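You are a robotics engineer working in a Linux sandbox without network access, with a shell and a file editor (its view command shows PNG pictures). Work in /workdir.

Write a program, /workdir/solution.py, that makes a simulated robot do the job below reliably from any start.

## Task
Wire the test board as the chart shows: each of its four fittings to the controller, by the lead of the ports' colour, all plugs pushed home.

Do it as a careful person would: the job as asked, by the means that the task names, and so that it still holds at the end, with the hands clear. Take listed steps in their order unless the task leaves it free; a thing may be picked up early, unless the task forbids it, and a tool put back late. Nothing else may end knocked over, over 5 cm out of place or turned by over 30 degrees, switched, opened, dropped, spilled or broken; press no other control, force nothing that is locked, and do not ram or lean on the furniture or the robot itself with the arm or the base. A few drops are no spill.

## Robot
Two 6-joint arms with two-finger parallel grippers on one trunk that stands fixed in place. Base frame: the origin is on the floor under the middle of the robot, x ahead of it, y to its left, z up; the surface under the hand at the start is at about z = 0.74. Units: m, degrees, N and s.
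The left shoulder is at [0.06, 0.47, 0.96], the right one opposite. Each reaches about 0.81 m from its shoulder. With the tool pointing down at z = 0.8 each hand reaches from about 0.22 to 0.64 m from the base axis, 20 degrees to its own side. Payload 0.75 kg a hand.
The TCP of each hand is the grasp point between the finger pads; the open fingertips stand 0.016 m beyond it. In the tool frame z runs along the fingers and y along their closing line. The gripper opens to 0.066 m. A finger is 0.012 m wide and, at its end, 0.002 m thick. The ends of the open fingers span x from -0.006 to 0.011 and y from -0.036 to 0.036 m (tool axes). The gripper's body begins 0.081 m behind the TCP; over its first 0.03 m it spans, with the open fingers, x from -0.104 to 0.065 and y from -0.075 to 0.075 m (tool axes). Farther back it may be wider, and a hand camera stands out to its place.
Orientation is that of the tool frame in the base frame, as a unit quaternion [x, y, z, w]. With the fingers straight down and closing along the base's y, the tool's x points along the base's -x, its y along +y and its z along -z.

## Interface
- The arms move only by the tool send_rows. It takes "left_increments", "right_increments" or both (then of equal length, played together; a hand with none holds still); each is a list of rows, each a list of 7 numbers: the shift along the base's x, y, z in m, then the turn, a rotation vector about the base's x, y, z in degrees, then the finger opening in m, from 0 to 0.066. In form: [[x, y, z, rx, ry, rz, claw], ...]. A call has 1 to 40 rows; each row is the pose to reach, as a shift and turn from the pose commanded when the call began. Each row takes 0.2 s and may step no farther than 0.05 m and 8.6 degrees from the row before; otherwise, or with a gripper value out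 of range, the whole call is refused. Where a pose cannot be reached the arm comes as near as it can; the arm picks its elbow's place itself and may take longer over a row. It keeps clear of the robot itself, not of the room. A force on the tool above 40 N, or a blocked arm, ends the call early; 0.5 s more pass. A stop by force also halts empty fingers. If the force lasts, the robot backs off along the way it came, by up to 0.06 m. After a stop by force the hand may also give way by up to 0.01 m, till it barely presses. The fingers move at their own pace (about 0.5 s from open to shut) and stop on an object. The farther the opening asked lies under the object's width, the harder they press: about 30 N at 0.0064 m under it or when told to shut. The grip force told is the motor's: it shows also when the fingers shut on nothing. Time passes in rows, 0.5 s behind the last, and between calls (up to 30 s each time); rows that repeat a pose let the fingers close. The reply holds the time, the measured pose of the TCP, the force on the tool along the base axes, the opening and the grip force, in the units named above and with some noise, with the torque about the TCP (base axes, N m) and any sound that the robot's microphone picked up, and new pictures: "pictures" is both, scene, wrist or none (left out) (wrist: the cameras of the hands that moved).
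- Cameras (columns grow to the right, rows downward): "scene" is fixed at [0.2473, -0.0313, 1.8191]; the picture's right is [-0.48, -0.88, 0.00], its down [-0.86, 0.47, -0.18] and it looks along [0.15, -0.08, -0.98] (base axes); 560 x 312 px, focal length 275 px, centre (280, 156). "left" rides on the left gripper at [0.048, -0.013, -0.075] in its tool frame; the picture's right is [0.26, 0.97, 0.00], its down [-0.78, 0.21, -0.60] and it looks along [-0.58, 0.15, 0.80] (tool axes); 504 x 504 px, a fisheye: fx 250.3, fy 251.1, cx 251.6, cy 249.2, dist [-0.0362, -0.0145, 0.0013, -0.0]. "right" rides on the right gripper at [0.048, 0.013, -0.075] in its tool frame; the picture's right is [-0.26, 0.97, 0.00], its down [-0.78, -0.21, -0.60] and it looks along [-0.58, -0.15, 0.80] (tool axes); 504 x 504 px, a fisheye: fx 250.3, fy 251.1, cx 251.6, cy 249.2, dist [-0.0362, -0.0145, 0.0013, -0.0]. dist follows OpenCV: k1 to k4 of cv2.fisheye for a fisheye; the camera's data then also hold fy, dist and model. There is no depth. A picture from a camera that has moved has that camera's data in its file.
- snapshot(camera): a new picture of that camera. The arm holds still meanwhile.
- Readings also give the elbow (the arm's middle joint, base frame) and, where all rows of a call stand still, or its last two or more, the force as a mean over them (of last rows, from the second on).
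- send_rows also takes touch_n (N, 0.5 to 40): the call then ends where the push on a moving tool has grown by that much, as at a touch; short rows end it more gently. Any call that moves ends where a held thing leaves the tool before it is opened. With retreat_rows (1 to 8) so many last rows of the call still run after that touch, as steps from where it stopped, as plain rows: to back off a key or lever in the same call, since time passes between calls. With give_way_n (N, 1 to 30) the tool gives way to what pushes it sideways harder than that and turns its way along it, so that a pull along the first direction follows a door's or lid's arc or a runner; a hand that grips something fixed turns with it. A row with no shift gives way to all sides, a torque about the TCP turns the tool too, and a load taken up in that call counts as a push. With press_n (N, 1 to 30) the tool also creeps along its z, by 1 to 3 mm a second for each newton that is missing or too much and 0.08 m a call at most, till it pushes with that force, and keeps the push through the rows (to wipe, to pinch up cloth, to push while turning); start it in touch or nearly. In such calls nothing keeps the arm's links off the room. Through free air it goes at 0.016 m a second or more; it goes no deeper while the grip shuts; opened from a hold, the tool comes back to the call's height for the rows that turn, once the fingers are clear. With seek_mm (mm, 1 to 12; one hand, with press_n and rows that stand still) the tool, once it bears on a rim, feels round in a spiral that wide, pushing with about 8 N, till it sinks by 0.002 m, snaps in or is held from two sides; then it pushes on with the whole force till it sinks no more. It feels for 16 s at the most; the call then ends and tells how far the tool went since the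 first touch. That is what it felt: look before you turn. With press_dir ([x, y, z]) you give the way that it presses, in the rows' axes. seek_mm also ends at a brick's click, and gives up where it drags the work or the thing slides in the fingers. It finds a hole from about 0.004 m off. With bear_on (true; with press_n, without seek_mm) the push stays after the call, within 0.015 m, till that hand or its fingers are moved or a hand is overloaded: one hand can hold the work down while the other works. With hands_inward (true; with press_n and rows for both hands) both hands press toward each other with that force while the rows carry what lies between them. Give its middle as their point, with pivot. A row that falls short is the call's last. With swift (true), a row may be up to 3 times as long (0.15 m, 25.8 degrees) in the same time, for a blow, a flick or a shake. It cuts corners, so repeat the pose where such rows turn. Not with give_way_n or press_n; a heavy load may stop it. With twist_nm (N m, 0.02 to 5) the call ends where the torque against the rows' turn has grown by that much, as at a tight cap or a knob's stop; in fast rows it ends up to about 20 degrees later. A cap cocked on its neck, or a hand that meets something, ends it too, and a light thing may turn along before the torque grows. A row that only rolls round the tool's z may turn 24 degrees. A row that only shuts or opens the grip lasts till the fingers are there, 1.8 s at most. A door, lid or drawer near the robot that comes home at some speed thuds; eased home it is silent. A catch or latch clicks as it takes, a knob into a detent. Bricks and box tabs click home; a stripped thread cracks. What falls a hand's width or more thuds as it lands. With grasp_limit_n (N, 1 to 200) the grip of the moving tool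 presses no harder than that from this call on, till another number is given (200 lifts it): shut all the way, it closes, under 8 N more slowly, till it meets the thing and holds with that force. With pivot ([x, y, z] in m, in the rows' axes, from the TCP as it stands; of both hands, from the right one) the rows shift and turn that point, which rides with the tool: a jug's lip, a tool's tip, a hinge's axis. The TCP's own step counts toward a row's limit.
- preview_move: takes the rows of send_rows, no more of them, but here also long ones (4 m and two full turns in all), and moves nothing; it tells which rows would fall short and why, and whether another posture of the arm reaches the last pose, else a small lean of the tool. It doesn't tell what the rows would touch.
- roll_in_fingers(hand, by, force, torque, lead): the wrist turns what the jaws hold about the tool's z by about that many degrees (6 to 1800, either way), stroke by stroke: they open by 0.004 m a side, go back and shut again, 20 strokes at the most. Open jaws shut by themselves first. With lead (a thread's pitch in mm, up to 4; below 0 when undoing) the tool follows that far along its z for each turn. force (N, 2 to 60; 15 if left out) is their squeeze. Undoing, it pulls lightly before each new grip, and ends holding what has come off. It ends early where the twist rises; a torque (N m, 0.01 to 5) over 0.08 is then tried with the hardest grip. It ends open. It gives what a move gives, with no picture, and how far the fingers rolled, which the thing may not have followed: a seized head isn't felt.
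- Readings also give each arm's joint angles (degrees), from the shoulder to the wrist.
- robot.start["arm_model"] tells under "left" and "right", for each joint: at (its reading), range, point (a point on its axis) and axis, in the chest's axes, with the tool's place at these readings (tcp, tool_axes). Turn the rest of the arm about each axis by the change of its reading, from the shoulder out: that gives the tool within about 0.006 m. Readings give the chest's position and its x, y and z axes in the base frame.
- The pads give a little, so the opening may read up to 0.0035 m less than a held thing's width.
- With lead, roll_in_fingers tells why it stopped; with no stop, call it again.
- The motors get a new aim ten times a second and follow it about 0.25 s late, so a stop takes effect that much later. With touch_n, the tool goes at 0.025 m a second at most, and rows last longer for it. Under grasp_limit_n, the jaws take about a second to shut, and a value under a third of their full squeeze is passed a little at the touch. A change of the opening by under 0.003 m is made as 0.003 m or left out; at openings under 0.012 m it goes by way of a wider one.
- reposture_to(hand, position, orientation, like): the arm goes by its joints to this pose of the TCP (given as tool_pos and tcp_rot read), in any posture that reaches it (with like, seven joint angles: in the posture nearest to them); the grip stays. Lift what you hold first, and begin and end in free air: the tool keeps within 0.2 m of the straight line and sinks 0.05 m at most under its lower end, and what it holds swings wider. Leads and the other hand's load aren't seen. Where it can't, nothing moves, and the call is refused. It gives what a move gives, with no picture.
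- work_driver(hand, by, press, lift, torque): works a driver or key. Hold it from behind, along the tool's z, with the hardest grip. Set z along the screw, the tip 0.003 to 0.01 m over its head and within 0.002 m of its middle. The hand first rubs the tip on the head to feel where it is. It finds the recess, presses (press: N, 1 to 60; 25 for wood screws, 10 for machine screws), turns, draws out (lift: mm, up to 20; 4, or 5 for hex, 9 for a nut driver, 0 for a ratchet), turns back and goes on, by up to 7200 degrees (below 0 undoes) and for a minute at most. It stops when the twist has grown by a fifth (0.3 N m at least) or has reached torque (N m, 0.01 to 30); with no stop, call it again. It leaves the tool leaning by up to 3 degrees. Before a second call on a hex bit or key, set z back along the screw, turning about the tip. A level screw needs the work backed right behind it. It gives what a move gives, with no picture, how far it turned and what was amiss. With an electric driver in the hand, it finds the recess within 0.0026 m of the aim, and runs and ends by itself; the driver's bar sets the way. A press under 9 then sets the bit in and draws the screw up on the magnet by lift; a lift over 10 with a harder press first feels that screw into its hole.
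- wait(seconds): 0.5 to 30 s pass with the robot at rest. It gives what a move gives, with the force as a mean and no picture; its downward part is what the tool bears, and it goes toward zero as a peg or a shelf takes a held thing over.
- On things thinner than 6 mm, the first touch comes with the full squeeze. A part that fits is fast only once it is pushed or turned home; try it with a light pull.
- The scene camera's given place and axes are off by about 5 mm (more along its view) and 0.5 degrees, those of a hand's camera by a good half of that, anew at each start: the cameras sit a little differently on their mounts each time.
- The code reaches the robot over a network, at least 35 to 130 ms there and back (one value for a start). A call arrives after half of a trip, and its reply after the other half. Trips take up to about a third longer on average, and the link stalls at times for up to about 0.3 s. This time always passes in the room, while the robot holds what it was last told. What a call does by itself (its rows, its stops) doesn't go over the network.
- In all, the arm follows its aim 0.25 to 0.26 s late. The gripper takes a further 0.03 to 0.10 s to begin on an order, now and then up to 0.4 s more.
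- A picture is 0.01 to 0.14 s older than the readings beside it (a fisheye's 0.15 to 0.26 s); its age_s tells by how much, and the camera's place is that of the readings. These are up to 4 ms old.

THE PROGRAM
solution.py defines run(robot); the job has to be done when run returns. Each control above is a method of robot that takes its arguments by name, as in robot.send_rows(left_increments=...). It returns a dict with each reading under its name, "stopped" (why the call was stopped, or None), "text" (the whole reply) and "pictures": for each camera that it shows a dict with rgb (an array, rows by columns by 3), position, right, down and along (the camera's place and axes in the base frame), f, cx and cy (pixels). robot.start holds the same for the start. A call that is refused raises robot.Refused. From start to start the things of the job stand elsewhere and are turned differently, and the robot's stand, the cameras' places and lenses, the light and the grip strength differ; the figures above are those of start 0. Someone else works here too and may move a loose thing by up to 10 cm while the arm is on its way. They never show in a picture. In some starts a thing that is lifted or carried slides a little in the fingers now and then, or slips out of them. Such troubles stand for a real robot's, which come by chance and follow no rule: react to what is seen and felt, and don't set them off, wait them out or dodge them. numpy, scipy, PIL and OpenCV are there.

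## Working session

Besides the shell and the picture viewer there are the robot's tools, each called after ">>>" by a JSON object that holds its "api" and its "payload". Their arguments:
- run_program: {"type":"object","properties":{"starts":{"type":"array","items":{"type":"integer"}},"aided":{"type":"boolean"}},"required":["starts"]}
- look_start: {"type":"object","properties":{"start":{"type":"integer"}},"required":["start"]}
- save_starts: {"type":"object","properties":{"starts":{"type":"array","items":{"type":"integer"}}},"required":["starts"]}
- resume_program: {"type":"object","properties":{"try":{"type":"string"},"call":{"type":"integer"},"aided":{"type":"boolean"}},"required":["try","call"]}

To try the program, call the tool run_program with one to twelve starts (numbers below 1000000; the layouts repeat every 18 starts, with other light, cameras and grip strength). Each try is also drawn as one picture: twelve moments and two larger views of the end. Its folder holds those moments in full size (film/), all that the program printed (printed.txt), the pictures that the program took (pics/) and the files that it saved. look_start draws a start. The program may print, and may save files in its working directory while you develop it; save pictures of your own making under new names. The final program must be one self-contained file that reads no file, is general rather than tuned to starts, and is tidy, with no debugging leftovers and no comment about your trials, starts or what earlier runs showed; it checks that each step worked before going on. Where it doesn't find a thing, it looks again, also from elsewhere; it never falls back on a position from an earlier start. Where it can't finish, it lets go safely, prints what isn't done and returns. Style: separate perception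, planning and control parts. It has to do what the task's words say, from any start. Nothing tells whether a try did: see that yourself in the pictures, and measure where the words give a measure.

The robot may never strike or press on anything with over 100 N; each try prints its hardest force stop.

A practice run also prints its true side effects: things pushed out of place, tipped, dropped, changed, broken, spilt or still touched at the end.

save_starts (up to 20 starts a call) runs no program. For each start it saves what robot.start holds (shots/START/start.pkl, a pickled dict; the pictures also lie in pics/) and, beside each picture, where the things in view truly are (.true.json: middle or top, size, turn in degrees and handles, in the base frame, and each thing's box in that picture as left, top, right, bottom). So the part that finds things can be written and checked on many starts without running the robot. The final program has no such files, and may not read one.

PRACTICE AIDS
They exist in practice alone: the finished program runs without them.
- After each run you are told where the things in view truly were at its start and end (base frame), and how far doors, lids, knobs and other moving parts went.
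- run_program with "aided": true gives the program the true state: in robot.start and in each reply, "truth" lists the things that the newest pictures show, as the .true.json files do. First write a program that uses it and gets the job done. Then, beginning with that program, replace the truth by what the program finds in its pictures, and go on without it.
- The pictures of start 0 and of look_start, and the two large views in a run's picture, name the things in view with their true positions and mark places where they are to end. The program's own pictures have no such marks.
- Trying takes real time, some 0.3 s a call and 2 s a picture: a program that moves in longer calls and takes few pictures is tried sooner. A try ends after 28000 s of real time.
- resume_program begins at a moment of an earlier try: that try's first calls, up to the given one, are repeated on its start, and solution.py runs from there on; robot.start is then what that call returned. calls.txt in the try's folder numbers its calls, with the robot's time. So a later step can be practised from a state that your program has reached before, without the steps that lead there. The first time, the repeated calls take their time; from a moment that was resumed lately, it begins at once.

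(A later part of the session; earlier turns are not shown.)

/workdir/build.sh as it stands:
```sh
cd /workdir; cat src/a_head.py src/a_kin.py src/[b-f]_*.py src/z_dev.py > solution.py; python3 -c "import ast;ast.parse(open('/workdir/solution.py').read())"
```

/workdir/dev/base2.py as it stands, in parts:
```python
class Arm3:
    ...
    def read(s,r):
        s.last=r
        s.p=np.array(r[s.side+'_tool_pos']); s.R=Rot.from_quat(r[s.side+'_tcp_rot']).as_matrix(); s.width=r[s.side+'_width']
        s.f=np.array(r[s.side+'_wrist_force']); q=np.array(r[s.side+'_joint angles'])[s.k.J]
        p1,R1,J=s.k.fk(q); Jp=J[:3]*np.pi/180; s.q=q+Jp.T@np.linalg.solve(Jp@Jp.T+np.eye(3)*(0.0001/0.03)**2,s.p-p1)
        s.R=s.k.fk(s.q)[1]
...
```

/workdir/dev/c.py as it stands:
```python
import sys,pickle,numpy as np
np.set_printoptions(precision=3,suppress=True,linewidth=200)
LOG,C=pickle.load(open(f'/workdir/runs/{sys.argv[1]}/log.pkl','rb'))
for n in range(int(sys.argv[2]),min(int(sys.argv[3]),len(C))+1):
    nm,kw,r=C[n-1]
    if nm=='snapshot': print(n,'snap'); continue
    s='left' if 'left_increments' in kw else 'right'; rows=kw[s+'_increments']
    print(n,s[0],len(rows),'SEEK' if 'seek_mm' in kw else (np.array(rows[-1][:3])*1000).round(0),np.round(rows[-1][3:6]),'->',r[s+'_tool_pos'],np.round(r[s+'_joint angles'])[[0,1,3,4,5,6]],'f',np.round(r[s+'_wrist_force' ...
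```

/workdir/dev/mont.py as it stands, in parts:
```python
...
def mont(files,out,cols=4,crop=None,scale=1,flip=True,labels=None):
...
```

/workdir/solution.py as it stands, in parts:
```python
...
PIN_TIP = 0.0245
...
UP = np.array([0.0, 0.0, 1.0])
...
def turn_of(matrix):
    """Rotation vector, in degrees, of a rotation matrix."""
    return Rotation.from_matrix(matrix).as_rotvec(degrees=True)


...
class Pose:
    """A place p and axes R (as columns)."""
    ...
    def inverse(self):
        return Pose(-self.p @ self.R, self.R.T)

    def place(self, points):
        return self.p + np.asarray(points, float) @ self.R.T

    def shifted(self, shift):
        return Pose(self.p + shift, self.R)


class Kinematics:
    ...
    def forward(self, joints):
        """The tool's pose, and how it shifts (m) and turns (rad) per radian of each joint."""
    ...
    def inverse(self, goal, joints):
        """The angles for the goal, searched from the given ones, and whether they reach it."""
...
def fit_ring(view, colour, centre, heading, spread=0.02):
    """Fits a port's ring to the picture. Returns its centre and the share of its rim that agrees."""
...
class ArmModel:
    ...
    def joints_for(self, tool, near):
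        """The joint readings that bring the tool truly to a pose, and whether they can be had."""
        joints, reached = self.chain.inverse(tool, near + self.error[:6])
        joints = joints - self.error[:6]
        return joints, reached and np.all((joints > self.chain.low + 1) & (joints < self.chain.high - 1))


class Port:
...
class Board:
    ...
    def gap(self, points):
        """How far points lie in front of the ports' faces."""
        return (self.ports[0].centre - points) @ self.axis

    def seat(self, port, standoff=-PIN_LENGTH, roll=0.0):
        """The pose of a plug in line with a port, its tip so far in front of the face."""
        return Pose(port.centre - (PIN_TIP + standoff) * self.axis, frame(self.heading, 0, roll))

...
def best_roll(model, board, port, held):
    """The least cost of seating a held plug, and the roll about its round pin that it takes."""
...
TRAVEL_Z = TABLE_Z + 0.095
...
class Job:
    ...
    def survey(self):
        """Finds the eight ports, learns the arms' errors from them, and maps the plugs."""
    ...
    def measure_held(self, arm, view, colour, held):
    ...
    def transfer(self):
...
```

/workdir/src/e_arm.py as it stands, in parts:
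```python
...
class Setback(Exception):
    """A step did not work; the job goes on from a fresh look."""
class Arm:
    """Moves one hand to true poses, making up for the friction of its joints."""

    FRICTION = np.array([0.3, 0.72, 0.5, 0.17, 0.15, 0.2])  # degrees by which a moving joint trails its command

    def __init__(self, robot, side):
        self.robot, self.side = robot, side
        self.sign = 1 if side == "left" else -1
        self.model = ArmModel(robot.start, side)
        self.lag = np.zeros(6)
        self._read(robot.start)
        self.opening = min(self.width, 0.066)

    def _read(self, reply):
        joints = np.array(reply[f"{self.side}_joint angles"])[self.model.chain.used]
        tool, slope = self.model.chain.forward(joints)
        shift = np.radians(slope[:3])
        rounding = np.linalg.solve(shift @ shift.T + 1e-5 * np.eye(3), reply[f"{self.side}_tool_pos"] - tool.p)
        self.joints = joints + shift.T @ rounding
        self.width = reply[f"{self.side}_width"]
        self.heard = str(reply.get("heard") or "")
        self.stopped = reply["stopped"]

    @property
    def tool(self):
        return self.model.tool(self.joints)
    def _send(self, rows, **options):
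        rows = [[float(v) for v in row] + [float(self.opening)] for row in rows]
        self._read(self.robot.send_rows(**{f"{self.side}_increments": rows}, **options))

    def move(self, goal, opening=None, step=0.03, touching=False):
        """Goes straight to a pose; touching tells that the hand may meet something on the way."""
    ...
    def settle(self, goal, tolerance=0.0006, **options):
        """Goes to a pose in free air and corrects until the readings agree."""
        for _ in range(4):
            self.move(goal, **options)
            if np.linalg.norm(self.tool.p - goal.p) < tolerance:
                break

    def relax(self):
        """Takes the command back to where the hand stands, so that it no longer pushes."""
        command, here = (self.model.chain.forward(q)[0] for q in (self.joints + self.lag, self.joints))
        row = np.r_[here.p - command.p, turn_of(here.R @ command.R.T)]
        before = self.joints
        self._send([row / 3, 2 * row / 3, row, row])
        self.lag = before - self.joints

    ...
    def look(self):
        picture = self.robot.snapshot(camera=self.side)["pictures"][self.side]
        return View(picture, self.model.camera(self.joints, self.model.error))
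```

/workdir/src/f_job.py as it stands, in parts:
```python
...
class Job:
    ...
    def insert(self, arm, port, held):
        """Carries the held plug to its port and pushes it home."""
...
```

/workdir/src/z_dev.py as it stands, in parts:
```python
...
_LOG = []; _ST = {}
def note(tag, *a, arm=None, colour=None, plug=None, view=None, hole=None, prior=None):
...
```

```bash
cd /workdir; python3 - <<'E'
import re
s=open('src/e_arm.py').read()
s=s.replace('''trails its command

''','''trails its command
    STIFFNESS = np.array([75, 210, 225, 50, 80, 30])  # N m per radian

''',1)
s=s.replace('''    def relax(self):''','''    def lean(self, goal, point, axis, force):
        """Aims at a pose, with the joints leading by what it takes to push along the axis at that point."""
        chain = self.model.chain
        target, reached = self.model.joints_for(goal, self.joints)
        if not reached:
            raise Setback(f"the {self.side} hand does not reach {goal.p.round(3)}")
        slope = chain.forward(target + self.model.error[:6])[1]
        way = np.clip(np.linalg.solve(slope, np.r_[axis, 0, 0, 0]) / 0.3, -1, 1)
        torque = slope.T @ np.r_[axis, np.cross(point - goal.p, axis)] * force
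        last = target + self.FRICTION * way + np.degrees(torque / self.STIFFNESS)
        command, end = (chain.forward(q)[0] for q in (self.joints + self.lag, last))
        row = np.r_[end.p - command.p, turn_of(end.R @ command.R.T)]
        self._send([row / 2, row, row])
        self.lag = np.zeros(6) if self.stopped else last - self.joints

    def relax(self):''',1)
s=s.replace('''        self.stopped = reply["stopped"]
''','''        self.stopped = reply["stopped"]
        self.force = np.array(reply[f"{self.side}_wrist_force"])
        self.moment = np.array(reply[f"{self.side}_moment"])
''')
open('src/e_arm.py','w').write(s)
E
cat > dev/x_push.py <<'E'

OFFS = [(0,0),(0,0),(1.0,0),(-1.0,0),(0,1.0),(0,-1.0),(2,0),(0,2),(0,-2),(0,0)]
def truth_of(colour, plug):
    T = [t for t in _ST.get('truth') or [] if t['name'] == colour + ' plug']
    t = min(T, key=lambda t: np.linalg.norm(plug.p - t['centre']))
    return '%d,%d,%d y%+d t%+d' % (*np.round(np.array(t['centre']) * 1000), t['yaw'] + 90, t['tilt'] - 90)
def xinsert(self, arm, port, held):
    board, colour = self.board, port.colour
    cost, roll = best_roll(arm.model, board, port, held)
    tool = arm.tool
    back = max(0.01, 0.08 - board.gap(tool.p))
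    arm.move(Pose([*(tool.p - back * board.axis)[:2], TRAVEL_Z - 0.01], tool.R), step=0.015)
    arm.move((board.seat(port, 0.05, roll) @ held.inverse()).shifted(0.035 * UP), step=0.02)
    hole = Port(colour, port.centre)
    for k, off in enumerate(OFFS):
        arm.settle(board.seat(hole, 0.032, roll) @ held.inverse(), 0.002, step=0.008, touching=k > 0)
        view = arm.look()
        held = self.measure_held(arm, view, colour, held)
        centre, share = fit_ring(view, colour, port.centre, board.heading, [0.0004, 0.003, 0.003])
        hole.centre = centre + np.r_[0, off] / 1000
        def offset(): return (arm.tool @ held).place([PIN_TIP, 0, 0]) - hole.centre
        def line(depth): return board.seat(hole, -depth, roll) @ held.inverse()
        arm.settle(line(-0.005), 0.0006, step=0.008)
        note('TRY', colour, arm.side, roll, off, (offset() * 1000).round(1), truth_of(colour, arm.tool @ held), arm.joints.round(0))
        force = 0.0; depth = offset() @ board.axis
        for i in range(16):
            arm.lean(line(depth + 0.002), hole.centre, board.axis, force)
            new = offset() @ board.axis
            note('  step', force, (offset() * 1000).round(1), turn_of(arm.tool.R @ line(0).R.T).round(1), truth_of(colour, arm.tool @ held), arm.force.round(0), arm.moment.round(2), arm.heard[:20], (arm.stopped or '')[:30])
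            _LOG[-1].update(q=arm.joints, lag=arm.lag, side=arm.side, slope=arm.model.chain.forward(arm.joints)[1], w=np.r_[arm.force, arm.moment])
            if 'snap' in arm.heard or arm.stopped: break
            if new - depth < 0.0012: force += 3
            depth = new
            if force > 21 or (force > 9 and depth < 0.0015): break
        snapped = 'snap' in arm.heard
        if snapped and k == len(OFFS) - 1:
            port.plugged = True; return
        arm.lean(line(offset() @ board.axis), hole.centre, -board.axis, 0)
        force = 0
        for i in range(12):
            depth = offset() @ board.axis
            if depth < -0.001: break
            arm.lean(line(depth - 0.003), hole.centre, -board.axis, force)
            if depth - offset() @ board.axis < 0.0015: force += 3
            else: force = 0
        note('  out', i, (offset() * 1000).round(1), truth_of(colour, arm.tool @ held))
Job.insert = xinsert
def wire(self):
    self.survey()
    for _ in range(2):
        try: self.transfer()
        except Setback as s: print(s)
Job.wire = wire
E
sh build.sh; cat dev/x_push.py >> solution.py
```

```text
(no output)
```

>>> {"api": "run_program", "payload": {"starts": [1], "aided": true}}

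```text
start 1: the program ran to its end; ended at 572 s after 456 calls; force stops 0; side effects: none; picture: runs/015_start1/film.png
truly, at the start (base frame, m): red lead middle [0.36, 0.094, 0.743]; red plug middle [0.472, 0.132, 0.747], turned -86.0 degrees; red plug middle [0.476, 0.072, 0.747], turned -86.0 degrees; yellow lead middle [0.352, 0.202, 0.743]; yellow plug middle [0.442, 0.279, 0.747], turned -64.0 degrees; yellow plug middle [0.468, 0.225, 0.747], turned -64.0 degrees; blue lead middle [0.387, -0.114, 0.743]; blue plug middle [0.496, -0.16, 0.747], turned -98.0 degrees; blue plug middle [0.505, -0.101, 0.747], turned -98.0 degrees; green lead middle [0.297, -0.018, 0.743]; green plug middle [0.416, -0.019, 0.747], turned -76.0 degrees; green plug middle [0.402, 0.039, 0.747], turned -76.0 degrees; wiring chart middle [0.766, -0.047, 0.873], turned -88.0 degrees
truly, at the end (base frame, m): red lead middle [0.36, 0.094, 0.743]; red plug middle [0.472, 0.132, 0.747], turned -86.0 degrees; red plug middle [0.476, 0.072, 0.747], turned -86.0 degrees; yellow lead middle [0.405, 0.232, 0.751]; yellow plug middle [0.529, 0.25, 0.778], turned -90.0 degrees; yellow plug middle [0.508, 0.208, 0.747], turned -83.0 degrees; blue lead middle [0.406, -0.114, 0.753]; blue plug middle [0.529, -0.13, 0.78], turned -90.0 degrees; blue plug middle [0.507, -0.1, 0.747], turned -103.0 degrees; green lead middle [0.297, -0.018, 0.743]; green plug middle [0.416, -0.019, 0.747], turned -76.0 degrees; green plug middle [0.402, 0.039, 0.747], turned -76.0 degrees; wiring chart middle [0.766, -0.047, 0.873], turned -88.0 degrees; brown box lid flap middle [0.425, 0.633, 0.741], turned to 0.0 degrees (shut 90.0, open 0.0); notebook middle [0.84, 0.5, 0.746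], turned -98.0 degrees
truly, parts that move: brown box lid flap turns from 90 (shut) to 0 (open) degrees: 0 at the start, 0 to 0 on the way, 0 at the end; brown box right lid wing turns from 90 (shut) to 0 (open) degrees: 0 at the start, 0 to 0 on the way, 0 at the end; brown box lid turns from 90 (shut) to 0 (open) degrees: 0 at the start, 0 to 0 on the way, 0 at the end
```

```bash
cd /workdir; grep -v -e inhand -e ' pick' runs/015_start1/notes.txt | cut -c1-150 | sed 's/  */ /g' | sed -n 1,95p
```

```text
22 PLAN blue [ 0.508 -0.164 0.747] -10 to [ 0.557 -0.134 0.779] right {'pitch': 30, 'roll': 0, 'swing': 0} 0.1 
30 held [ 1.2 -4.2 16.6] [-2.4 -0.6 -0.2] 0.0129 
38 TRY blue right 0 (0, 0) [-4.3 -0.4 1.2] 516,-131,781 y-1 t-2 [ 44. 42. 82. -33. 40. 66.] 
39 step 0.0 [-3.3 0.7 -1.4] [-0.2 0.3 0.2] 517,-130,778 y+0 t-2 [-7. -6. 2.] [ 0.02 -0.06 0. ] 
40 step 3.0 [-0.5 0.2 0. ] [-0. 0. 0.3] 520,-130,779 y+0 t-1 [-8. -4. 3.] [-0.07 0.01 -0.1 ] 
41 step 3.0 [1.1 0.4 0.3] [0. 0.1 0.3] 522,-130,780 y+0 t-1 [-12. -7. 4.] [ 0.06 -0.09 0.02] 
42 step 3.0 [ 1.7 0.4 -0. ] [-0. 0.2 0.2] 522,-130,780 y+0 t-2 [-14. -8. 4.] [ 0.08 -0.08 0. ] 
43 step 6.0 [2.7 0.3 0.2] [0.1 0.2 0.3] 523,-130,780 y+0 t-2 [-9. -2. 2.] [-0.13 0.14 -0.13] 
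44 step 9.0 [3.6 0.2 0.2] [-0. 0.2 0.3] 524,-130,780 y+0 t-2 [-14. -4. 2.] [-0.17 0.25 -0.01] 
45 step 12.0 [4.4 0.7 0.1] [-0.1 0.1 0.5] 525,-130,780 y+0 t-1 [-22. -8. 6.] [-0.11 0.21 0.02] 
46 step 15.0 [8.5 0.5 0.2] [ 0.1 -0.2 0.5] 529,-130,779 y+0 t-1 [-20. -5. 1.] [0.07 0.25 0.15] snap 
54 HEARD pop 
54 out 7 [-12.7 14. -1.8] 508,-117,778 y+1 t-2 
60 TRY blue right 0 (0, 0) [-4.9 1.2 0.1] 515,-129,780 y+0 t-1 [ 44. 42. 82. -33. 39. 65.] 
61 step 0.0 [-3.2 -1. -1. ] [0.1 0.1 0.1] 517,-131,778 y+0 t-1 [-7. -6. 2.] [ 0.05 -0.02 -0.05] 
62 step 0.0 [-1.5 -0.3 -0.7] [-0. 0.1 0.2] 519,-130,779 y+0 t-1 [-8. -6. 3.] [ 0.06 -0.07 0.01] 
63 step 0.0 [-0. -1. -1.4] [-0.1 0.1 0.2] 520,-131,778 y+0 t-1 [-7. -6. 2.] [ 0.06 -0.02 -0.01] 
64 step 0.0 [ 0.5 -0.6 -1.4] [-0.1 0.1 0.2] 521,-131,778 y+0 t-2 [-10. -7. 2.] [ 0.04 -0.08 0.01] 
65 step 3.0 [ 1.1 -0. -1. ] [-0.1 0.3 0.1] 521,-130,779 y+0 t+0 [-9. -4. 4.] [-0.08 0.05 -0.21] 
66 step 6.0 [ 2.2 -0.1 -0.5] [0. 0.2 0.2] 522,-130,779 y+0 t+0 [-11. -3. 2.] [-0.07 0.15 -0.09] 
67 step 9.0 [ 3.4 0. -0.7] [-0.1 0.1 0.2] 524,-130,779 y+0 t+0 [-16. -6. 3.] [-0.04 0.24 -0.19] 
68 step 9.0 [ 4.3 -0. -0.3] [-0.1 0.1 0.1] 524,-130,779 y+0 t+0 [-20. -9. 4.] [ 0.11 0.06 -0.03] 
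69 step 12.0 [ 5. 0.1 -0.8] [-0.1 0.2 0.3] 525,-130,779 y+0 t+0 [-20. -6. 4.] [-0.01 0.32 -0.05] 
70 step 15.0 [ 9.1 0. -0.6] [-0. -0.2 0.3] 529,-130,779 y+0 t+0 [-22. -6. 0.] [0.09 0.21 0.21] snap 
77 HEARD pop 
77 out 6 [-7.4 7.8 -1.8] 513,-122,778 y+1 t+0 
82 TRY blue right 0 (1.0, 0) [-5.5 -0. -0.1] 516,-129,779 y+0 t+0 [ 44. 43. 82. -33. 40. 65.] 
83 step 0.0 [-4.9 -0.9 -0.9] [-0. 0.1 -0.3] 516,-130,778 y+0 t+0 [-6. -5. 1.] [-0.05 0. -0.05] 
84 step 3.0 [-0.9 -3.1 0.4] [-0.1 -0.1 -0.2] 520,-132,779 y+0 t+0 [-8. -6. 2.] [-0.07 0.12 0. ] 
85 step 3.0 [ 0.1 -1.2 0.6] [ 0. -0.1 -0.2] 521,-130,779 y+0 t+0 [-11. -7. 2.] [ 0.05 -0.04 0. ] 
86 step 6.0 [ 1.6 -1. 0.6] [-0.1 0.2 -0.2] 523,-130,779 y+0 t+0 [-11. -5. 4.] [-0.14 0.19 -0.1 ] 
87 step 6.0 [ 2.4 -1.3 0.6] [-0. 0.2 -0.2] 523,-130,779 y+0 t+0 [-13. -7. 4.] [-0.04 0.15 -0.09] 
88 step 9.0 [ 3.6 -0.9 0.5] [ 0.1 0.2 -0. ] 524,-130,779 y+0 t+0 [-16. -6. 5.] [-0.14 0.25 -0.15] 
89 step 9.0 [ 3.7 -0.9 0.5] [ 0.1 0.2 -0. ] 524,-130,779 y+0 t+0 [-18. -8. 4.] [-0.04 0.13 0.01] 
90 step 12.0 [ 4.5 -0.9 0.3] [ 0.1 0.1 -0. ] 525,-130,779 y+0 t+0 [-22. -9. 6.] [ 0.11 0.22 -0.07] 
91 step 15.0 [ 8.5 -1. 0.7] [ 0.2 -0.1 -0.1] 529,-130,779 y+0 t+0 [-18. -2. 3.] [-0.1 0.45 -0.09] snap 
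97 HEARD pop 
97 out 5 [-1.4 4.9 1.3] 520,-124,780 y+1 t+0 
103 TRY blue right 0 (-1.0, 0) [-6.1 -0. -0.1] 514,-131,779 y+0 t+0 [ 44. 42. 83. -33. 39. 65.] 
104 step 0.0 [-3.2 0.4 0.9] [ 0.4 -0.2 0. ] 517,-131,780 y+0 t+0 [-3. -3. 1.] [-0.03 0.07 -0.07] 
105 step 0.0 [-1.1 -0.3 1.7] [ 0.4 -0.3 0. ] 519,-131,781 y+0 t+0 [-7. -7. 1.] [ 0.08 -0.07 -0.01] 
106 step 0.0 [0.4 1.2 1. ] [ 0.2 -0.1 0.2] 520,-130,780 y+0 t-1 [-9. -7. 2.] [ 0.04 -0.06 0.02] 
107 step 0.0 [0.5 1.1 1. ] [ 0.3 -0.1 0.1] 521,-130,780 y+0 t-1 [-9. -8. 3.] [ 0.07 -0.06 -0.01] 
108 step 3.0 [1.8 1.2 0.8] [0.1 0.3 0.2] 522,-130,780 y+0 t-2 [-10. -6. 3.] [-0.1 0.12 -0.07] 
109 step 3.0 [1.9 1.3 0.8] [0.1 0.2 0.2] 522,-130,780 y+0 t-2 [-12. -6. 3.] [-0.01 0.08 -0.07] 
110 step 6.0 [3.4 1.1 1.1] [-0. 0.1 0.1] 523,-130,780 y+0 t-2 [-14. -7. 1.] [-0.02 0.02 0.13] 
111 step 6.0 [3.7 1.2 1. ] [ 0.1 0.2 -0.1] 523,-130,780 y+0 t-2 [-16. -7. 3.] [0.03 0.01 0.02] 
112 step 9.0 [4.6 1.2 0.7] [-0.2 0.2 0.1] 525,-130,780 y+0 t-2 [-21. -9. 2.] [0.09 0.06 0.01] 
113 step 12.0 [5.5 1.6 1.1] [ 0.2 0.2 -0.1] 525,-130,780 y+0 t-2 [-18. -3. 4.] [-0.17 0.42 -0.18] 
114 step 15.0 [9.3 1.4 0.7] [ 0.3 -0. -0. ] 529,-130,780 y+0 t-1 [-21. -3. 1.] [0.07 0.19 0.13] snap 
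122 HEARD pop 
122 out 7 [-10.2 14.1 0.2] 510,-118,779 y+2 t-2 
129 TRY blue right 0 (0, 1.0) [-5.3 0.7 -0.3] 516,-130,780 y+1 t-2 [ 44. 42. 83. -33. 39. 64.] 
130 step 0.0 [-2.4 0.2 1.3] [-0.1 -0.1 -0. ] 518,-130,781 y+0 t-1 [-5. -4. 2.] [0.01 0.04 0.04] 
131 step 0.0 [-0.7 0.1 0. ] [-0.2 -0. -0.2] 520,-130,780 y+0 t-2 [-9. -8. 3.] [ 0.08 -0.07 0.02] 
132 step 0.0 [ 0.1 -0. 0.1] [-0.2 -0. -0.3] 521,-130,780 y+0 t-2 [-9. -8. 3.] [ 0.01 -0.12 -0.01] 
133 step 3.0 [1.1 0.1 0.1] [ 0.2 0.3 -0.2] 522,-130,780 y+0 t-2 [-12. -7. 3.] [-0.07 0.03 -0.07] 
134 step 6.0 [3. 0.1 0.1] [ 0.2 0.4 -0.1] 523,-130,780 y+0 t-3 [-16. -8. 2.] [0.07 0.02 0.03] 
135 step 6.0 [ 3.5 0.2 -0.1] [ 0.2 0.5 -0.2] 524,-130,780 y+0 t-3 [-18. -9. 4.] [0.11 0.01 0.03] 
136 step 9.0 [ 4.7 0.1 -0.2] [-0.1 0.4 -0.3] 525,-130,780 y+0 t-3 [-17. -6. 4.] [-0.09 0.38 -0.09] 
137 step 12.0 [8.3 0.2 0.1] [ 0.6 0. -0.2] 529,-130,780 y+0 t-2 [-19. -6. 1.] [ 0.04 0.33 -0.14] snap 
144 HEARD pop 
145 out 7 [-7.9 5.6 -2.3] 513,-125,778 y+1 t-3 
151 TRY blue right 0 (0, -1.0) [-4.7 -0.3 -0. ] 516,-130,778 y+0 t-2 [ 44. 42. 83. -33. 39. 65.] 
152 step 0.0 [-3.8 -0.6 0.1] [ 0.1 0.1 -0.1] 517,-130,779 y+0 t-2 [-4. -3. 3.] [-0.05 0.05 -0.09] 
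153 step 3.0 [-0.4 -2.8 0.9] [ 0.1 0.2 -0.2] 520,-133,779 y+0 t-2 [-9. -6. 3.] [ 0.09 -0.07 0. ] 
154 step 3.0 [ 1.4 -0.2 1.6] [ 0.1 0.2 -0. ] 522,-130,780 y+0 t-2 [-11. -8. 4.] [ 0.05 -0.06 -0.02] 
155 step 3.0 [ 2.1 -0.1 1.6] [ 0.1 0.3 -0. ] 522,-130,780 y+0 t-2 [-14. -8. 5.] [ 0.08 -0.08 -0.01] 
156 step 6.0 [ 3.2 -0.1 1.6] [ 0.3 0.2 -0. ] 523,-130,780 y+0 t-2 [-13. -5. 5.] [-0.15 0.18 -0.13] 
157 step 9.0 [ 4.4 -0. 1.6] [-0. 0.1 0.2] 524,-130,780 y+1 t-2 [-16. -5. 4.] [-0.1 0.34 -0.13] 
158 step 9.0 [4.9 0.2 1.5] [0.1 0. 0.2] 525,-130,780 y+0 t-2 [-22. -10. 6.] [ 0.14 0.07 -0.09] 
159 step 12.0 [5.3 0.3 1.5] [-0. 0.1 0. ] 525,-130,780 y+0 t-2 [-21. -7. 5.] [ 0.05 0.27 -0.05] 
160 step 15.0 [9.1 0.3 1.6] [ 0.1 -0.3 0.3] 529,-130,780 y+1 t-2 [-20. -4. 2.] [-0.08 0.17 -0.02] snap 
168 HEARD pop 
168 out 7 [-19.8 20.6 -2.5] 500,-110,776 y+2 t-3 
174 TRY blue right 0 (2, 0) [-6.2 -0.2 -1.3] 514,-128,778 y+0 t-2 [ 44. 43. 82. -33. 39. 65.] 
175 step 0.0 [-3.7 0. -0.4] [0.2 0. 0. ] 517,-128,779 y+0 t-2 [-8. -6. 3.] [ 0.08 -0.05 -0.01] 
176 step 0.0 [-2.8 0.5 -0.9] [ 0.1 -0. 0.2] 518,-128,778 y+0 t-2 [-8. -6. 2.] [ 0.05 -0.04 0.02] 
177 step 3.0 [ 0.3 -2. 0.4] [-0.1 0.1 -0. ] 521,-130,780 y+0 t-2 [-7. -5. 3.] [-0.09 0.14 -0.05] 
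178 step 3.0 [ 1.9 -1.9 0.3] [-0.1 0.1 -0.3] 522,-130,780 y+0 t-2 [-14. -9. 5.] [ 0.07 -0.1 -0.01] 
179 step 3.0 [ 2. -1.9 0.4] [-0.1 0.2 -0.4] 522,-130,780 y+0 t-2 [-15. -11. 6.] [ 0.03 -0.1 -0.04] 
180 step 6.0 [ 3.4 -2.1 0.2] [-0.2 0.3 -0.1] 524,-130,780 y+0 t-2 [-18. -10. 5.] [ 0.01 0. -0.08] 
181 step 6.0 [ 3.6 -2.1 0.3] [-0.2 0.3 -0.1] 524,-130,780 y+0 t-2 [-17. -11. 4.] [ 0.03 -0.07 -0.07] 
182 step 9.0 [ 4.6 -1.7 0.4] [-0.2 0.4 -0.2] 525,-130,780 y+0 t-2 [-23. -10. 5.] [ 0.07 -0.06 -0.02] 
183 step 12.0 [ 8.6 -1.8 0.6] [ 0.3 -0.2 0. ] 529,-130,779 y+0 t-1 [-16. -3. 1.] [-0.08 0.31 -0.06] snap 
191 HEARD pop 
191 out 7 [-15.4 12.9 -2.5] 505,-116,777 y+1 t-2 
197 TRY blue right 0 (0, 2) [-4. 1.9 2.3] 515,-128,784 y+0 t-1 [ 44. 42. 83. -33. 39. 65.] 
198 step 0.0 [-2.2 0.4 -0.1] [0.2 0.2 0.4] 516,-130,781 y+1 t-2 [-7. -6. 2.] [-0.02 0. -0.09] 
199 step 0.0 [-1. 1.1 1. ] [0.3 0.1 0.4] 518,-129,782 y+1 t-2 [-8. -7. 1.] [ 0.07 -0.06 0.03] 
200 step 0.0 [0.5 0.1 0.9] [0.3 0.1 0.4] 519,-130,782 y+1 t-2 [-7. -6. 2.] [ 0.05 -0.05 0.01] 
201 step 0.0 [1.5 0.5 0.2] [0.3 0.2 0.4] 520,-129,782 y+1 t-2 [-8. -6. 1.] [ 0.05 -0.1 0.03] 
202 step 3.0 [ 2.9 -0.3 -0.8] [-0. 0.2 0.2] 521,-130,781 y+0 t-3 [-7. -4. 2.] [-0.11 0.21 -0.06] 
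203 step 3.0 [ 3.1 -0.3 -0.8] [-0. 0.2 0.2] 522,-130,780 y+0 t-3 [-10. -6. 2.] [-0.08 0.15 -0.05] 
204 step 6.0 [ 4. -0.2 -0.9] [-0. 0.3 0.3] 522,-130,781 y+1 t-3 [-15. -7. 1.] [0.03 0.05 0. ] 
```

```bash
cd /workdir; cat > dev/q.py <<'E'
import sys,glob,pickle,numpy as np
np.set_printoptions(precision=1,suppress=True,linewidth=200)
for d in sorted(glob.glob(f'/workdir/runs/{sys.argv[1]}*')):
    LOG,C=pickle.load(open(d+'/log.pkl','rb')); print(d.split('/')[-1]); cur=None; T=[]
    for e in LOG:
        if e['tag']=='TRY': T.append((e,[]))
        if e['tag']=='  step': T[-1][1].append(e)
    for t,S in T:
        a=t['a']; l=S[-1]['a']; O=np.array([s['a'][1] for s in S]); 
        print(' ',t['n'],a[0][0],a[1][0],'roll',a[2],a[3],a[5],'| n',len(S),'F',l[0],l[1],l[3],l[6],l[7],'maxlat',np.abs(O[:,1:]).max(0),a[6][3:5])
E
python3 dev/q.py 015
```

```text
015_start1
  38 b r roll 0 (0, 0) 516,-131,781 y-1 t-2 | n 8 F 15.0 [8.5 0.5 0.2] 529,-130,779 y+0 t-1 snap  maxlat [0.7 1.4] [-33.  40.]
  60 b r roll 0 (0, 0) 515,-129,780 y+0 t-1 | n 10 F 15.0 [ 9.1  0.  -0.6] 529,-130,779 y+0 t+0 snap  maxlat [1.  1.4] [-33.  39.]
  82 b r roll 0 (1.0, 0) 516,-129,779 y+0 t+0 | n 9 F 15.0 [ 8.5 -1.   0.7] 529,-130,779 y+0 t+0 snap  maxlat [3.1 0.9] [-33.  40.]
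  103 b r roll 0 (-1.0, 0) 514,-131,779 y+0 t+0 | n 11 F 15.0 [9.3 1.4 0.7] 529,-130,780 y+0 t-1 snap  maxlat [1.6 1.7] [-33.  39.]
  129 b r roll 0 (0, 1.0) 516,-130,780 y+1 t-2 | n 8 F 12.0 [8.3 0.2 0.1] 529,-130,780 y+0 t-2 snap  maxlat [0.2 1.3] [-33.  39.]
  151 b r roll 0 (0, -1.0) 516,-130,778 y+0 t-2 | n 9 F 15.0 [9.1 0.3 1.6] 529,-130,780 y+1 t-2 snap  maxlat [2.8 1.6] [-33.  39.]
  174 b r roll 0 (2, 0) 514,-128,778 y+0 t-2 | n 9 F 12.0 [ 8.6 -1.8  0.6] 529,-130,779 y+0 t-1 snap  maxlat [2.1 0.9] [-33.  39.]
  197 b r roll 0 (0, 2) 515,-128,784 y+0 t-1 | n 11 F 15.0 [10.4  0.1 -1.1] 529,-130,780 y+1 t-3 snap  maxlat [1.1 1.1] [-33.  39.]
  219 b r roll 0 (0, -2) 514,-129,778 y+0 t-3 | n 9 F 9.0 [ 9.4 -0.2  2.2] 529,-130,780 y+0 t-2 snap  maxlat [0.5 2.4] [-33.  39.]
  242 b r roll 0 (0, 0) 514,-130,780 y+0 t-2 | n 9 F 15.0 [9.2 0.  0.8] 529,-130,780 y+0 t-4 snap  maxlat [1.9 2.2] [-33.  39.]
  274 y l roll 0 (0, 0) 518,249,781 y-1 t+2 | n 8 F 12.0 [ 8.1  0.5 -0.3] 528,250,778 y+0 t+1 snap  maxlat [1.1 0.8] [-30.  29.]
  295 y l roll 0 (0, 0) 515,249,779 y+0 t+1 | n 8 F 12.0 [7.8 0.5 0.1] 528,250,779 y-1 t+1 snap  maxlat [2.6 1.5] [-30.  29.]
  314 y l roll 0 (1.0, 0) 515,250,779 y+0 t+1 | n 9 F 15.0 [ 9.2 -0.3 -0.6] 529,250,779 y+0 t+1 snap  maxlat [0.9 1.7] [-30.  29.]
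  336 y l roll 0 (-1.0, 0) 517,247,780 y-1 t+1 | n 8 F 12.0 [ 7.8  1.3 -0.1] 528,250,778 y+0 t+2 snap  maxlat [1.3 1.1] [-30.  29.]
  354 y l roll 0 (0, 1.0) 515,249,779 y+0 t+2 | n 9 F 12.0 [ 7.9  0.3 -1.4] 528,250,778 y+0 t+2 snap  maxlat [0.6 1.5] [-29.  29.]
  375 y l roll 0 (0, -1.0) 516,249,777 y+0 t+1 | n 7 F 9.0 [ 0.7 -0.5 -1.4] 521,249,777 y+0 t+1   maxlat [0.5 1.7] [-29.  29.]
  390 y l roll 0 (2, 0) 514,251,778 y+0 t+3 | n 12 F 15.0 [ 9.4 -1.8 -0.7] 529,250,778 y+0 t+4 snap  maxlat [1.8 1.3] [-29.  29.]
  411 y l roll 0 (0, 2) 517,250,780 y+0 t+3 | n 9 F 15.0 [ 7.2  0.1 -1.4] 529,250,778 y-1 t+2 snap  maxlat [0.6 1.8] [-29.  29.]
  430 y l roll 0 (0, -2) 515,249,775 y+0 t+2 | n 6 F 9.0 [-1.2 -0.7 -1.3] 520,249,775 y+0 t+1   maxlat [0.7 1.5] [-29.  28.]
  443 y l roll 0 (0, 0) 514,249,778 y+0 t+2 | n 9 F 12.0 [ 9.2  0.3 -0.5] 529,250,778 y+0 t+2 snap  maxlat [0.9 0.8] [-29.  29.]
```

```bash
cd /workdir; grep -v -e ring -e before -e enter runs/012_start4/notes.txt | sed 's/  */ /g' | cut -c1-170; cat runs/012_start4/printed.txt; python3 - <<'E'
import pickle
s=pickle.load(open('/workdir/shots/0/start.pkl','rb'))
print(s['arm_model']['left'])
E
```

```text
22 PLAN green [0.432 0.029 0.747] 34 to [ 0.506 -0.014 0.779] right {'pitch': 30, 'roll': 0, 'swing': 0} 0.6 
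27 pick 0.025 0.9403 true [0.419, 0.028, 0.747] yaw 35.0 tilt 90 est-true [12.6 2.1 0.8]
29 pick 0.0 0.8769 true [0.419, 0.028, 0.747] yaw 35.0 tilt 90 est-true [13.4 2.3 0.4]
30 held [-0. -1.7 15.2] [-1.8 0.5 -0.4] 0.013 
35 inhand 0.7576 [ 0.3 -0.3 0.1] [-0. -0. -0.] true [0.435, -0.014, 0.779] yaw 0.0 tilt 89 est-true [13.8 0.8 -0. ]
41 push [10.6 0.4 -1.6] snap stopped in row 2 (right hand): it sank and bears again, or is held from two sides; the commanded pose is now the measured one true [0.479, -0
45 PLAN green [ 0.467 -0.019 0.747] 34 to [ 0.509 -0.287 0.779] right {'pitch': 25, 'roll': 0, 'swing': 0} 0.4 
50 pick 0.025 0.9403 true [0.454, -0.021, 0.747] yaw 35.0 tilt 90 est-true [11.7 2.6 0.8]
52 pick 0.0 0.8939 true [0.454, -0.021, 0.747] yaw 35.0 tilt 90 est-true [12. 2.7 0.1]
53 held [-1.8 0.4 13.5] [-3. 0.2 -0.9] 0.013 
58 inhand 0.9231 [ 2.3 1. -1.4] [-0. -0. -0.] true [0.438, -0.288, 0.779] yaw 0.0 tilt 88 est-true [16.3 2.7 -1.3]
64 push [11.4 -1.5 -3.7] snap stopped in row 2 (right hand): it sank and bears again, or is held from two sides; the commanded pose is now the measured one true [0.479, -
68 PLAN blue [ 0.444 -0.213 0.747] 35 to [ 0.507 -0.177 0.779] right {'pitch': 20, 'roll': -7, 'swing': 0} 2.6 
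73 pick 0.025 1.0 true [0.431, -0.215, 0.747] yaw 34.0 tilt 90 est-true [11.9 2.2 0.4]
75 pick 0.0 1.0 true [0.431, -0.215, 0.747] yaw 34.0 tilt 90 est-true [12.4 2.3 -0.1]
76 held [-0.8 -1. 14.5] [ 8.3 -0.7 -0.2] 0.013 
78 HEARD pop 
80 inhand 0.8636 [0.6 1.1 1.2] [-0. -0. -0.] true [0.437, -0.179, 0.782] yaw 0.0 tilt 90 est-true [13.9 2.1 -0.5]
84 push [11. -0.1 -2.3] snap stopped in row 2 (right hand): it sank and bears again, or is held from two sides; the commanded pose is now the measured one true [0.479, -0
88 PLAN blue [ 0.41 -0.163 0.747] 35 to [ 0.507 -0.063 0.779] right {'pitch': 20, 'roll': -7, 'swing': 0} 2.0 
90 PLAN blue [ 0.462 -0.145 0.747] -13 to [ 0.507 -0.063 0.779] right {'pitch': 30, 'roll': 0, 'swing': 0} 0.1 
94 pick 0.025 1.0 true [0.449, -0.147, 0.747] yaw -13.0 tilt 90 est-true [12.2 2.5 1.3]
96 pick 0.0 0.0 true [0.452, -0.138, 0.747] yaw -9.0 tilt 90 est-true [ 9.2 -6.5 1.3]
96 PLAN red [0.472 0.11 0.747] 27 to [0.506 0.037 0.779] left {'pitch': 30, 'roll': 0, 'swing': 0} 0.3 
102 pick 0.025 1.0 true [0.46, 0.107, 0.747] yaw 26.0 tilt 90 est-true [10.7 3.3 1.3]
104 pick 0.0 0.9545 true [0.46, 0.107, 0.747] yaw 26.0 tilt 90 est-true [10.5 3.1 1.1]
105 held [ 1.7 -0.9 13.1] [ 1.3 0.9 -0. ] 0.013 
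110 inhand 0.9077 [ 0.9 1.5 -0.2] [ 0. -0. 0.] true [0.437, 0.036, 0.777] yaw 0.0 tilt 91 est-true [12.3 2.6 0.9]
116 push [ 3.9 0.4 -4.4] stopped in row 2 (left hand): it sank and bears again, or is held from two sides; the commanded pose is now the measured one true [0.472, 0.038, 
121 inhand 0.6769 [0.1 0.1 1.3] [ 0. -0. 0.] true [0.436, 0.035, 0.777] yaw -1.0 tilt 100 est-true [13.9 2.8 1.3]
127 push [ 8.6 -0.6 1.8] stopped in row 2 (left hand): the force on the tool passed its limit at 40 N (the readings are from after the stop); the commanded pose is now th
129 inhand 0.9692 [-3.2 0.1 -2.3] [-0. 0. 0.] true [0.434, 0.035, 0.776] yaw 0.0 tilt 89 est-true [13.4 3.1 0.1]
135 push [11.2 -0.1 -2.9] snap stopped in row 2 (left hand): it sank and bears again, or is held from two sides; the commanded pose is now the measured one true [0.479, 0
139 PLAN yellow [0.412 0.276 0.747] -6 to [0.505 0.204 0.779] left {'pitch': 40, 'roll': 0, 'swing': 0} 1.2 
144 pick 0.025 0.9848 true [0.401, 0.273, 0.747] yaw -6.0 tilt 90 est-true [7.7 2.9 0.9]
146 pick 0.0 1.0 true [0.401, 0.273, 0.747] yaw -6.0 tilt 90 est-true [7.8 3.3 0.3]
147 held [ 0.4 0.8 14.9] [0.9 2.3 0.5] 0.013 
152 inhand 0.7538 [ 1.9 2.5 -0.3] [ 0. -0.1 0.1] true [0.44, 0.202, 0.781] yaw 1.0 tilt 92 est-true [11. 3.7 -0.7]
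156 push [10.4 -0.6 -2.8] snap stopped in row 2 (left hand): it sank and bears again, or is held from two sides; the commanded pose is now the measured one true [0.479, 0
160 PLAN red [0.442 0.164 0.747] 26 to [0.503 0.314 0.779] left {'pitch': 25, 'roll': 0, 'swing': 0} 0.4 
165 pick 0.025 1.0 true [0.433, 0.161, 0.747] yaw 26.0 tilt 90 est-true [8.8 3.3 1.5]
167 pick 0.0 1.0 true [0.433, 0.161, 0.747] yaw 26.0 tilt 90 est-true [9.1 4. 1.2]
168 held [ 1.3 1.4 13.6] [ 2.2 0.1 -0. ] 0.013 
172 inhand 0.8462 [0.9 2.4 0.1] [ 0. 0. -0.1] true [0.439, 0.312, 0.78] yaw -1.0 tilt 90 est-true [9.5 3.5 1.3]
178 push [ 6.3 0.2 -2.1] stopped in row 2 (left hand): it sank and bears again, or is held from two sides; the commanded pose is now the measured one true [0.475, 0.31, 0
180 inhand 0.8462 [-0.4 -0. 1. ] [ 0. -0. 0.1] true [0.437, 0.309, 0.781] yaw 0.0 tilt 94 est-true [9.7 4.2 1.4]
186 push [10.2 -0.1 -0.6] snap stopped in row 2 (left hand): it sank and bears again, or is held from two sides; the commanded pose is now the measured one true [0.479, 0
190 PLAN yellow [0.46 0.215 0.747] 37 to [0.505 0.089 0.779] left {'pitch': 30, 'roll': 0, 'swing': 0} 0.1 
197 pick 0.025 0.7612 true [0.451, 0.21, 0.747] yaw 34.0 tilt 90 est-true [8. 2.7 1.9]
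198 HEARD pop 
199 pick 0.0 0.0 true [0.448, 0.217, 0.747] yaw 38.0 tilt 90 est-true [11. -4.3 1.9]
199 PLAN yellow [0.461 0.215 0.747] 35 to [0.505 0.089 0.779] left {'pitch': 30, 'roll': 0, 'swing': 0} 0.1 
202 PLAN blue [ 0.462 -0.145 0.747] -13 to [ 0.505 -0.061 0.779] right {'pitch': 30, 'roll': 0, 'swing': 0} 0.1 
209 pick 0.025 1.0 true [0.452, -0.138, 0.747] yaw -9.0 tilt 90 est-true [11. 3.5 1. ]
211 pick 0.0 0.9697 true [0.452, -0.138, 0.747] yaw -9.0 tilt 90 est-true [10.9 3. 0.5]
212 held [-1.8 -0.7 14.1] [-2.2 0.8 -0.6] 0.013 
216 inhand 0.8 [1.1 1.1 1. ] [-0. -0. -0.1] true [0.439, -0.066, 0.78] yaw -1.0 tilt 91 est-true [11.1 3.8 0.1]
222 push [ 9.2 0.4 -2.6] snap stopped in row 2 (right hand): it sank and bears again, or is held from two sides; the commanded pose is now the measured one true [0.479, -
226 STUCK [('yellow', array([0.456, 0.22 , 0.747]), np.float64(-142.14861951464917))] 
227 HEARD thud 
setback: the blue plug is no longer where it was
setback: the yellow plug is no longer where it was
not plugged: ['yellow']
{'at': [53.57, 25.15, 0.0, 69.87, 0.06, 86.28, 53.38], 'range': [[-175.0, 175.0], [-104.0, 70.0], [0.0, 0.0], [2.0, 178.0], [-175.0, 175.0], [-105.0, 126.0], [-175.0, 175.0]], 'point': [[0.06, 0.47, -0.048], [0.06, 0.47, 0.0], [0.06, 0.47, 0.0], [0.1677, 0.3241, 0.2463], [0.2861, 0.1638, 0.2288], [0.3452, 0.0836, 0.2201], [0.3437, 0.0855, 0.1153]], 'axis': [[0.0, 0.0, -1.0], [0.8045, 0.5939, 0.0], [0.0, 0.0, 0.0], [0.8045, 0.5939, 0.0], [-0.5916, 0.8015, 0.0874], [0.8045, 0.594, -0.001], [0.0142, -0.0176, 0.9997]], 'slides': [False, False, False, False, False, False, False], 'tcp': [0.3425, 0.0871, 0.0204], 'tool_axes': [[-0.9999, 0.0023, 0.0134], [0.0025, 0.9998, 0.0175], [-0.0134, 0.0176, -0.9998]]}
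```

```bash
cd /workdir; ls runs/012_start4/pics | tr '\n' ' ' | cut -c1-1500; cat dev/mont.py; python3 dev/c.py 012_start4 68 80; python3 dev/c.py 012_start4 190 200
```

```text
000_left.json 000_left.png 000_right.json 000_right.png 000_scene.json 000_scene.png 004_left.json 004_left.png 006_left.json 006_left.png 008_left.json 008_left.png 011_left.json 011_left.png 013_left.json 013_left.png 017_right.json 017_right.png 019_right.json 019_right.png 022_right.json 022_right.png 024_right.json 024_right.png 026_right.json 026_right.png 029_right.json 029_right.png 032_right.json 032_right.png 035_right.json 035_right.png 042_right.json 042_right.png 057_right.json 057_right.png 061_right.json 061_right.png 063_right.json 063_right.png 071_right.json 071_right.png 087_right.json 087_right.png 090_right.json 090_right.png 092_right.json 092_right.png 098_right.json 098_right.png 111_right.json 111_right.png 113_right.json 113_right.png 115_right.json 115_right.png 118_right.json 118_right.png 123_left.json 123_left.png 125_left.json 125_left.png 127_left.json 127_left.png 134_left.json 134_left.png 147_left.json 147_left.png 157_left.json 157_left.png 170_left.json 170_left.png 174_left.json 174_left.png 176_left.json 176_left.png 182_left.json 182_left.png 194_left.json 194_left.png 197_left.json 197_left.png 199_left.json 199_left.png 205_left.json 205_left.png 213_left.json 213_left.png 227_left.json 227_left.png 232_left.json 232_left.png 234_left.json 234_left.png 237_left.json 237_left.png 241_right.json 241_right.png 245_right.json 245_right.png 247_right.json 247_right.png 252_right.json 252_right.png 
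import cv2,numpy as np,sys
def mont(files,out,cols=4,crop=None,scale=1,flip=True,labels=None):
    ims=[]
    for k,f in enumerate(files):
        im=cv2.imread(f) if isinstance(f,str) else f
        if flip and im.shape[0]==im.shape[1]==504: im=im[::-1,::-1]
        if crop: im=im[crop[1]:crop[3],crop[0]:crop[2]]
        im=cv2.resize(im,None,fx=scale,fy=scale,interpolation=cv2.INTER_CUBIC if scale>1 else cv2.INTER_AREA)
        lab=labels[k] if labels else (f.split('/')[-1][:-4] if isinstance(f,str) else '')
        cv2.putText(im,lab,(3,14),0,0.45,(0,255,255),1)
        ims.append(im)
    h=max(i.shape[0] for i in ims); w=max(i.shape[1] for i in ims)
    ims=[cv2.copyMakeBorder(i,0,h-i.shape[0],0,w-i.shape[1],0) for i in ims]
    while len(ims)%cols: ims.append(np.zeros_like(ims[0]))
    cv2.imwrite(out,np.vstack([np.hstack(ims[i:i+cols]) for i in range(0,len(ims),cols)]))
68 r 3 [-9.  3. 19.] [ 0.  0. -0.] -> [0.4578, -0.2934, 0.8311] [ 33.  22. 110. -32.  41.  55.] f [ 7.  4. -5.] 0.0299 111.7  
69 r 8 [-38.  59.  -2.] [ 3.  5. 35.] -> [0.4217, -0.2355, 0.8309] [ 36.  19. 113. -14.  32.  11.] f [ 6.  4. -3.] 0.0299 115.0  
70 snap
71 r 4 [ 15.  10. -57.] [-1. -0. -1.] -> [0.4324, -0.2271, 0.7783] [ 37.  28. 111. -19.  26.  17.] f [-5. -5.  2.] 0.0299 117.1  
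72 r 3 [ 4.  2. 12.] [ 0. -1. -0.] -> [0.4339, -0.2271, 0.7805] [ 37.  28. 111. -20.  27.  18.] f [ 0. -1. -4.] 0.0299 118.3  
73 snap
74 r 6 [-10.  -7. -41.] [-1.  2. -0.] -> [0.432, -0.2278, 0.7567] [ 37.  31. 111. -23.  23.  22.] f [-1. -1.  8.] 0.0298 120.4  
75 snap
76 r 4 [0. 0. 0.] [0. 0. 0.] -> [0.4316, -0.2261, 0.756] [ 37.  32. 112. -24.  23.  22.] f [1. 1. 6.] 0.013 122.6  
77 r 6 [-11.   5.  77.] [ 1. -1.  1.] -> [0.4214, -0.2309, 0.8184] [ 38.  21. 113. -17.  32.  15.] f [ 9.  2. -7.] 0.013 124.5  
78 r 7 [ 2. 41. -0.] [  5.   1. -35.] -> [0.416, -0.1831, 0.8233] [ 45.  27. 102. -22.  44.  58.] f [-4. -4.  1.] 0.013 126.5 pop 
79 r 7 [ 24.  -9. -34.] [ 1.  0. -1.] -> [0.4389, -0.1918, 0.7914] [ 42.  32. 100. -22.  39.  58.] f [-5. -4.  2.] 0.013 128.6  
80 snap
190 l 3 [-8. -4. 14.] [ 0.  0. -0.] -> [0.4603, 0.3046, 0.8322] [ 31.  22. 109. -28.  42.  50.] f [ 7. -4. -3.] 0.0299 357.8  
191 l 8 [-19. -97.  -6.] [ -4. -15.  36.] -> [0.4406, 0.2094, 0.83] [ 48.  32.  95. -38.  58. 106.] f [-5.  6.  2.] 0.0299 360.9  
192 snap
193 l 4 [  9.  17. -52.] [-1.  1. -1.] -> [0.447, 0.2139, 0.784] [ 46.  37.  97. -42.  51. 110.] f [-4. -1. 10.] 0.0292 362.6  
194 l 3 [ 8. -1.  2.] [-1. -0.  0.] -> [0.4475, 0.2132, 0.7825] [ 46.  37.  97. -41.  51. 110.] f [-14.   6.  11.] 0.0287 363.8  
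195 l 3 [-0.  8. -2.] [ 1.  0. -0.] -> [0.4478, 0.2136, 0.7817] [ 46.  37.  97. -41.  50. 109.] f [-10.  -1.   9.] 0.0293 365.1  
196 l 3 [ 8. -1.  8.] [-1. -1.  1.] -> [0.4509, 0.2113, 0.7835] [ 46.  37.  96. -41.  51. 109.] f [-11.   0.   4.] 0.0293 366.3  
197 snap
198 l 6 [ -6.   8. -33.] [1. 1. 1.] -> [0.4545, 0.2212, 0.7603] [ 45.  40.  97. -44.  49. 113.] f [-6. -2. 11.] 0.0294 368.4 pop 
199 snap
200 l 6 [ -2. -10.  89.] [-1. -1. -0.] -> [0.4582, 0.2311, 0.8322] [ 44.  31.  97. -39.  56. 106.] f [ 3. -1. -5.] 0.0299 371.4  
```

```bash
cd /workdir; python3 - <<'E'
import sys; sys.path.insert(0,'dev')
from mont import mont
d='runs/012_start4/pics/'
mont([d+n+'.png' for n in ('087_right','092_right','098_right','113_right','115_right','118_right','232_left','234_left','237_left')],'tmp/a.png',cols=3,scale=0.9)
E
```

```text
(no output)
```

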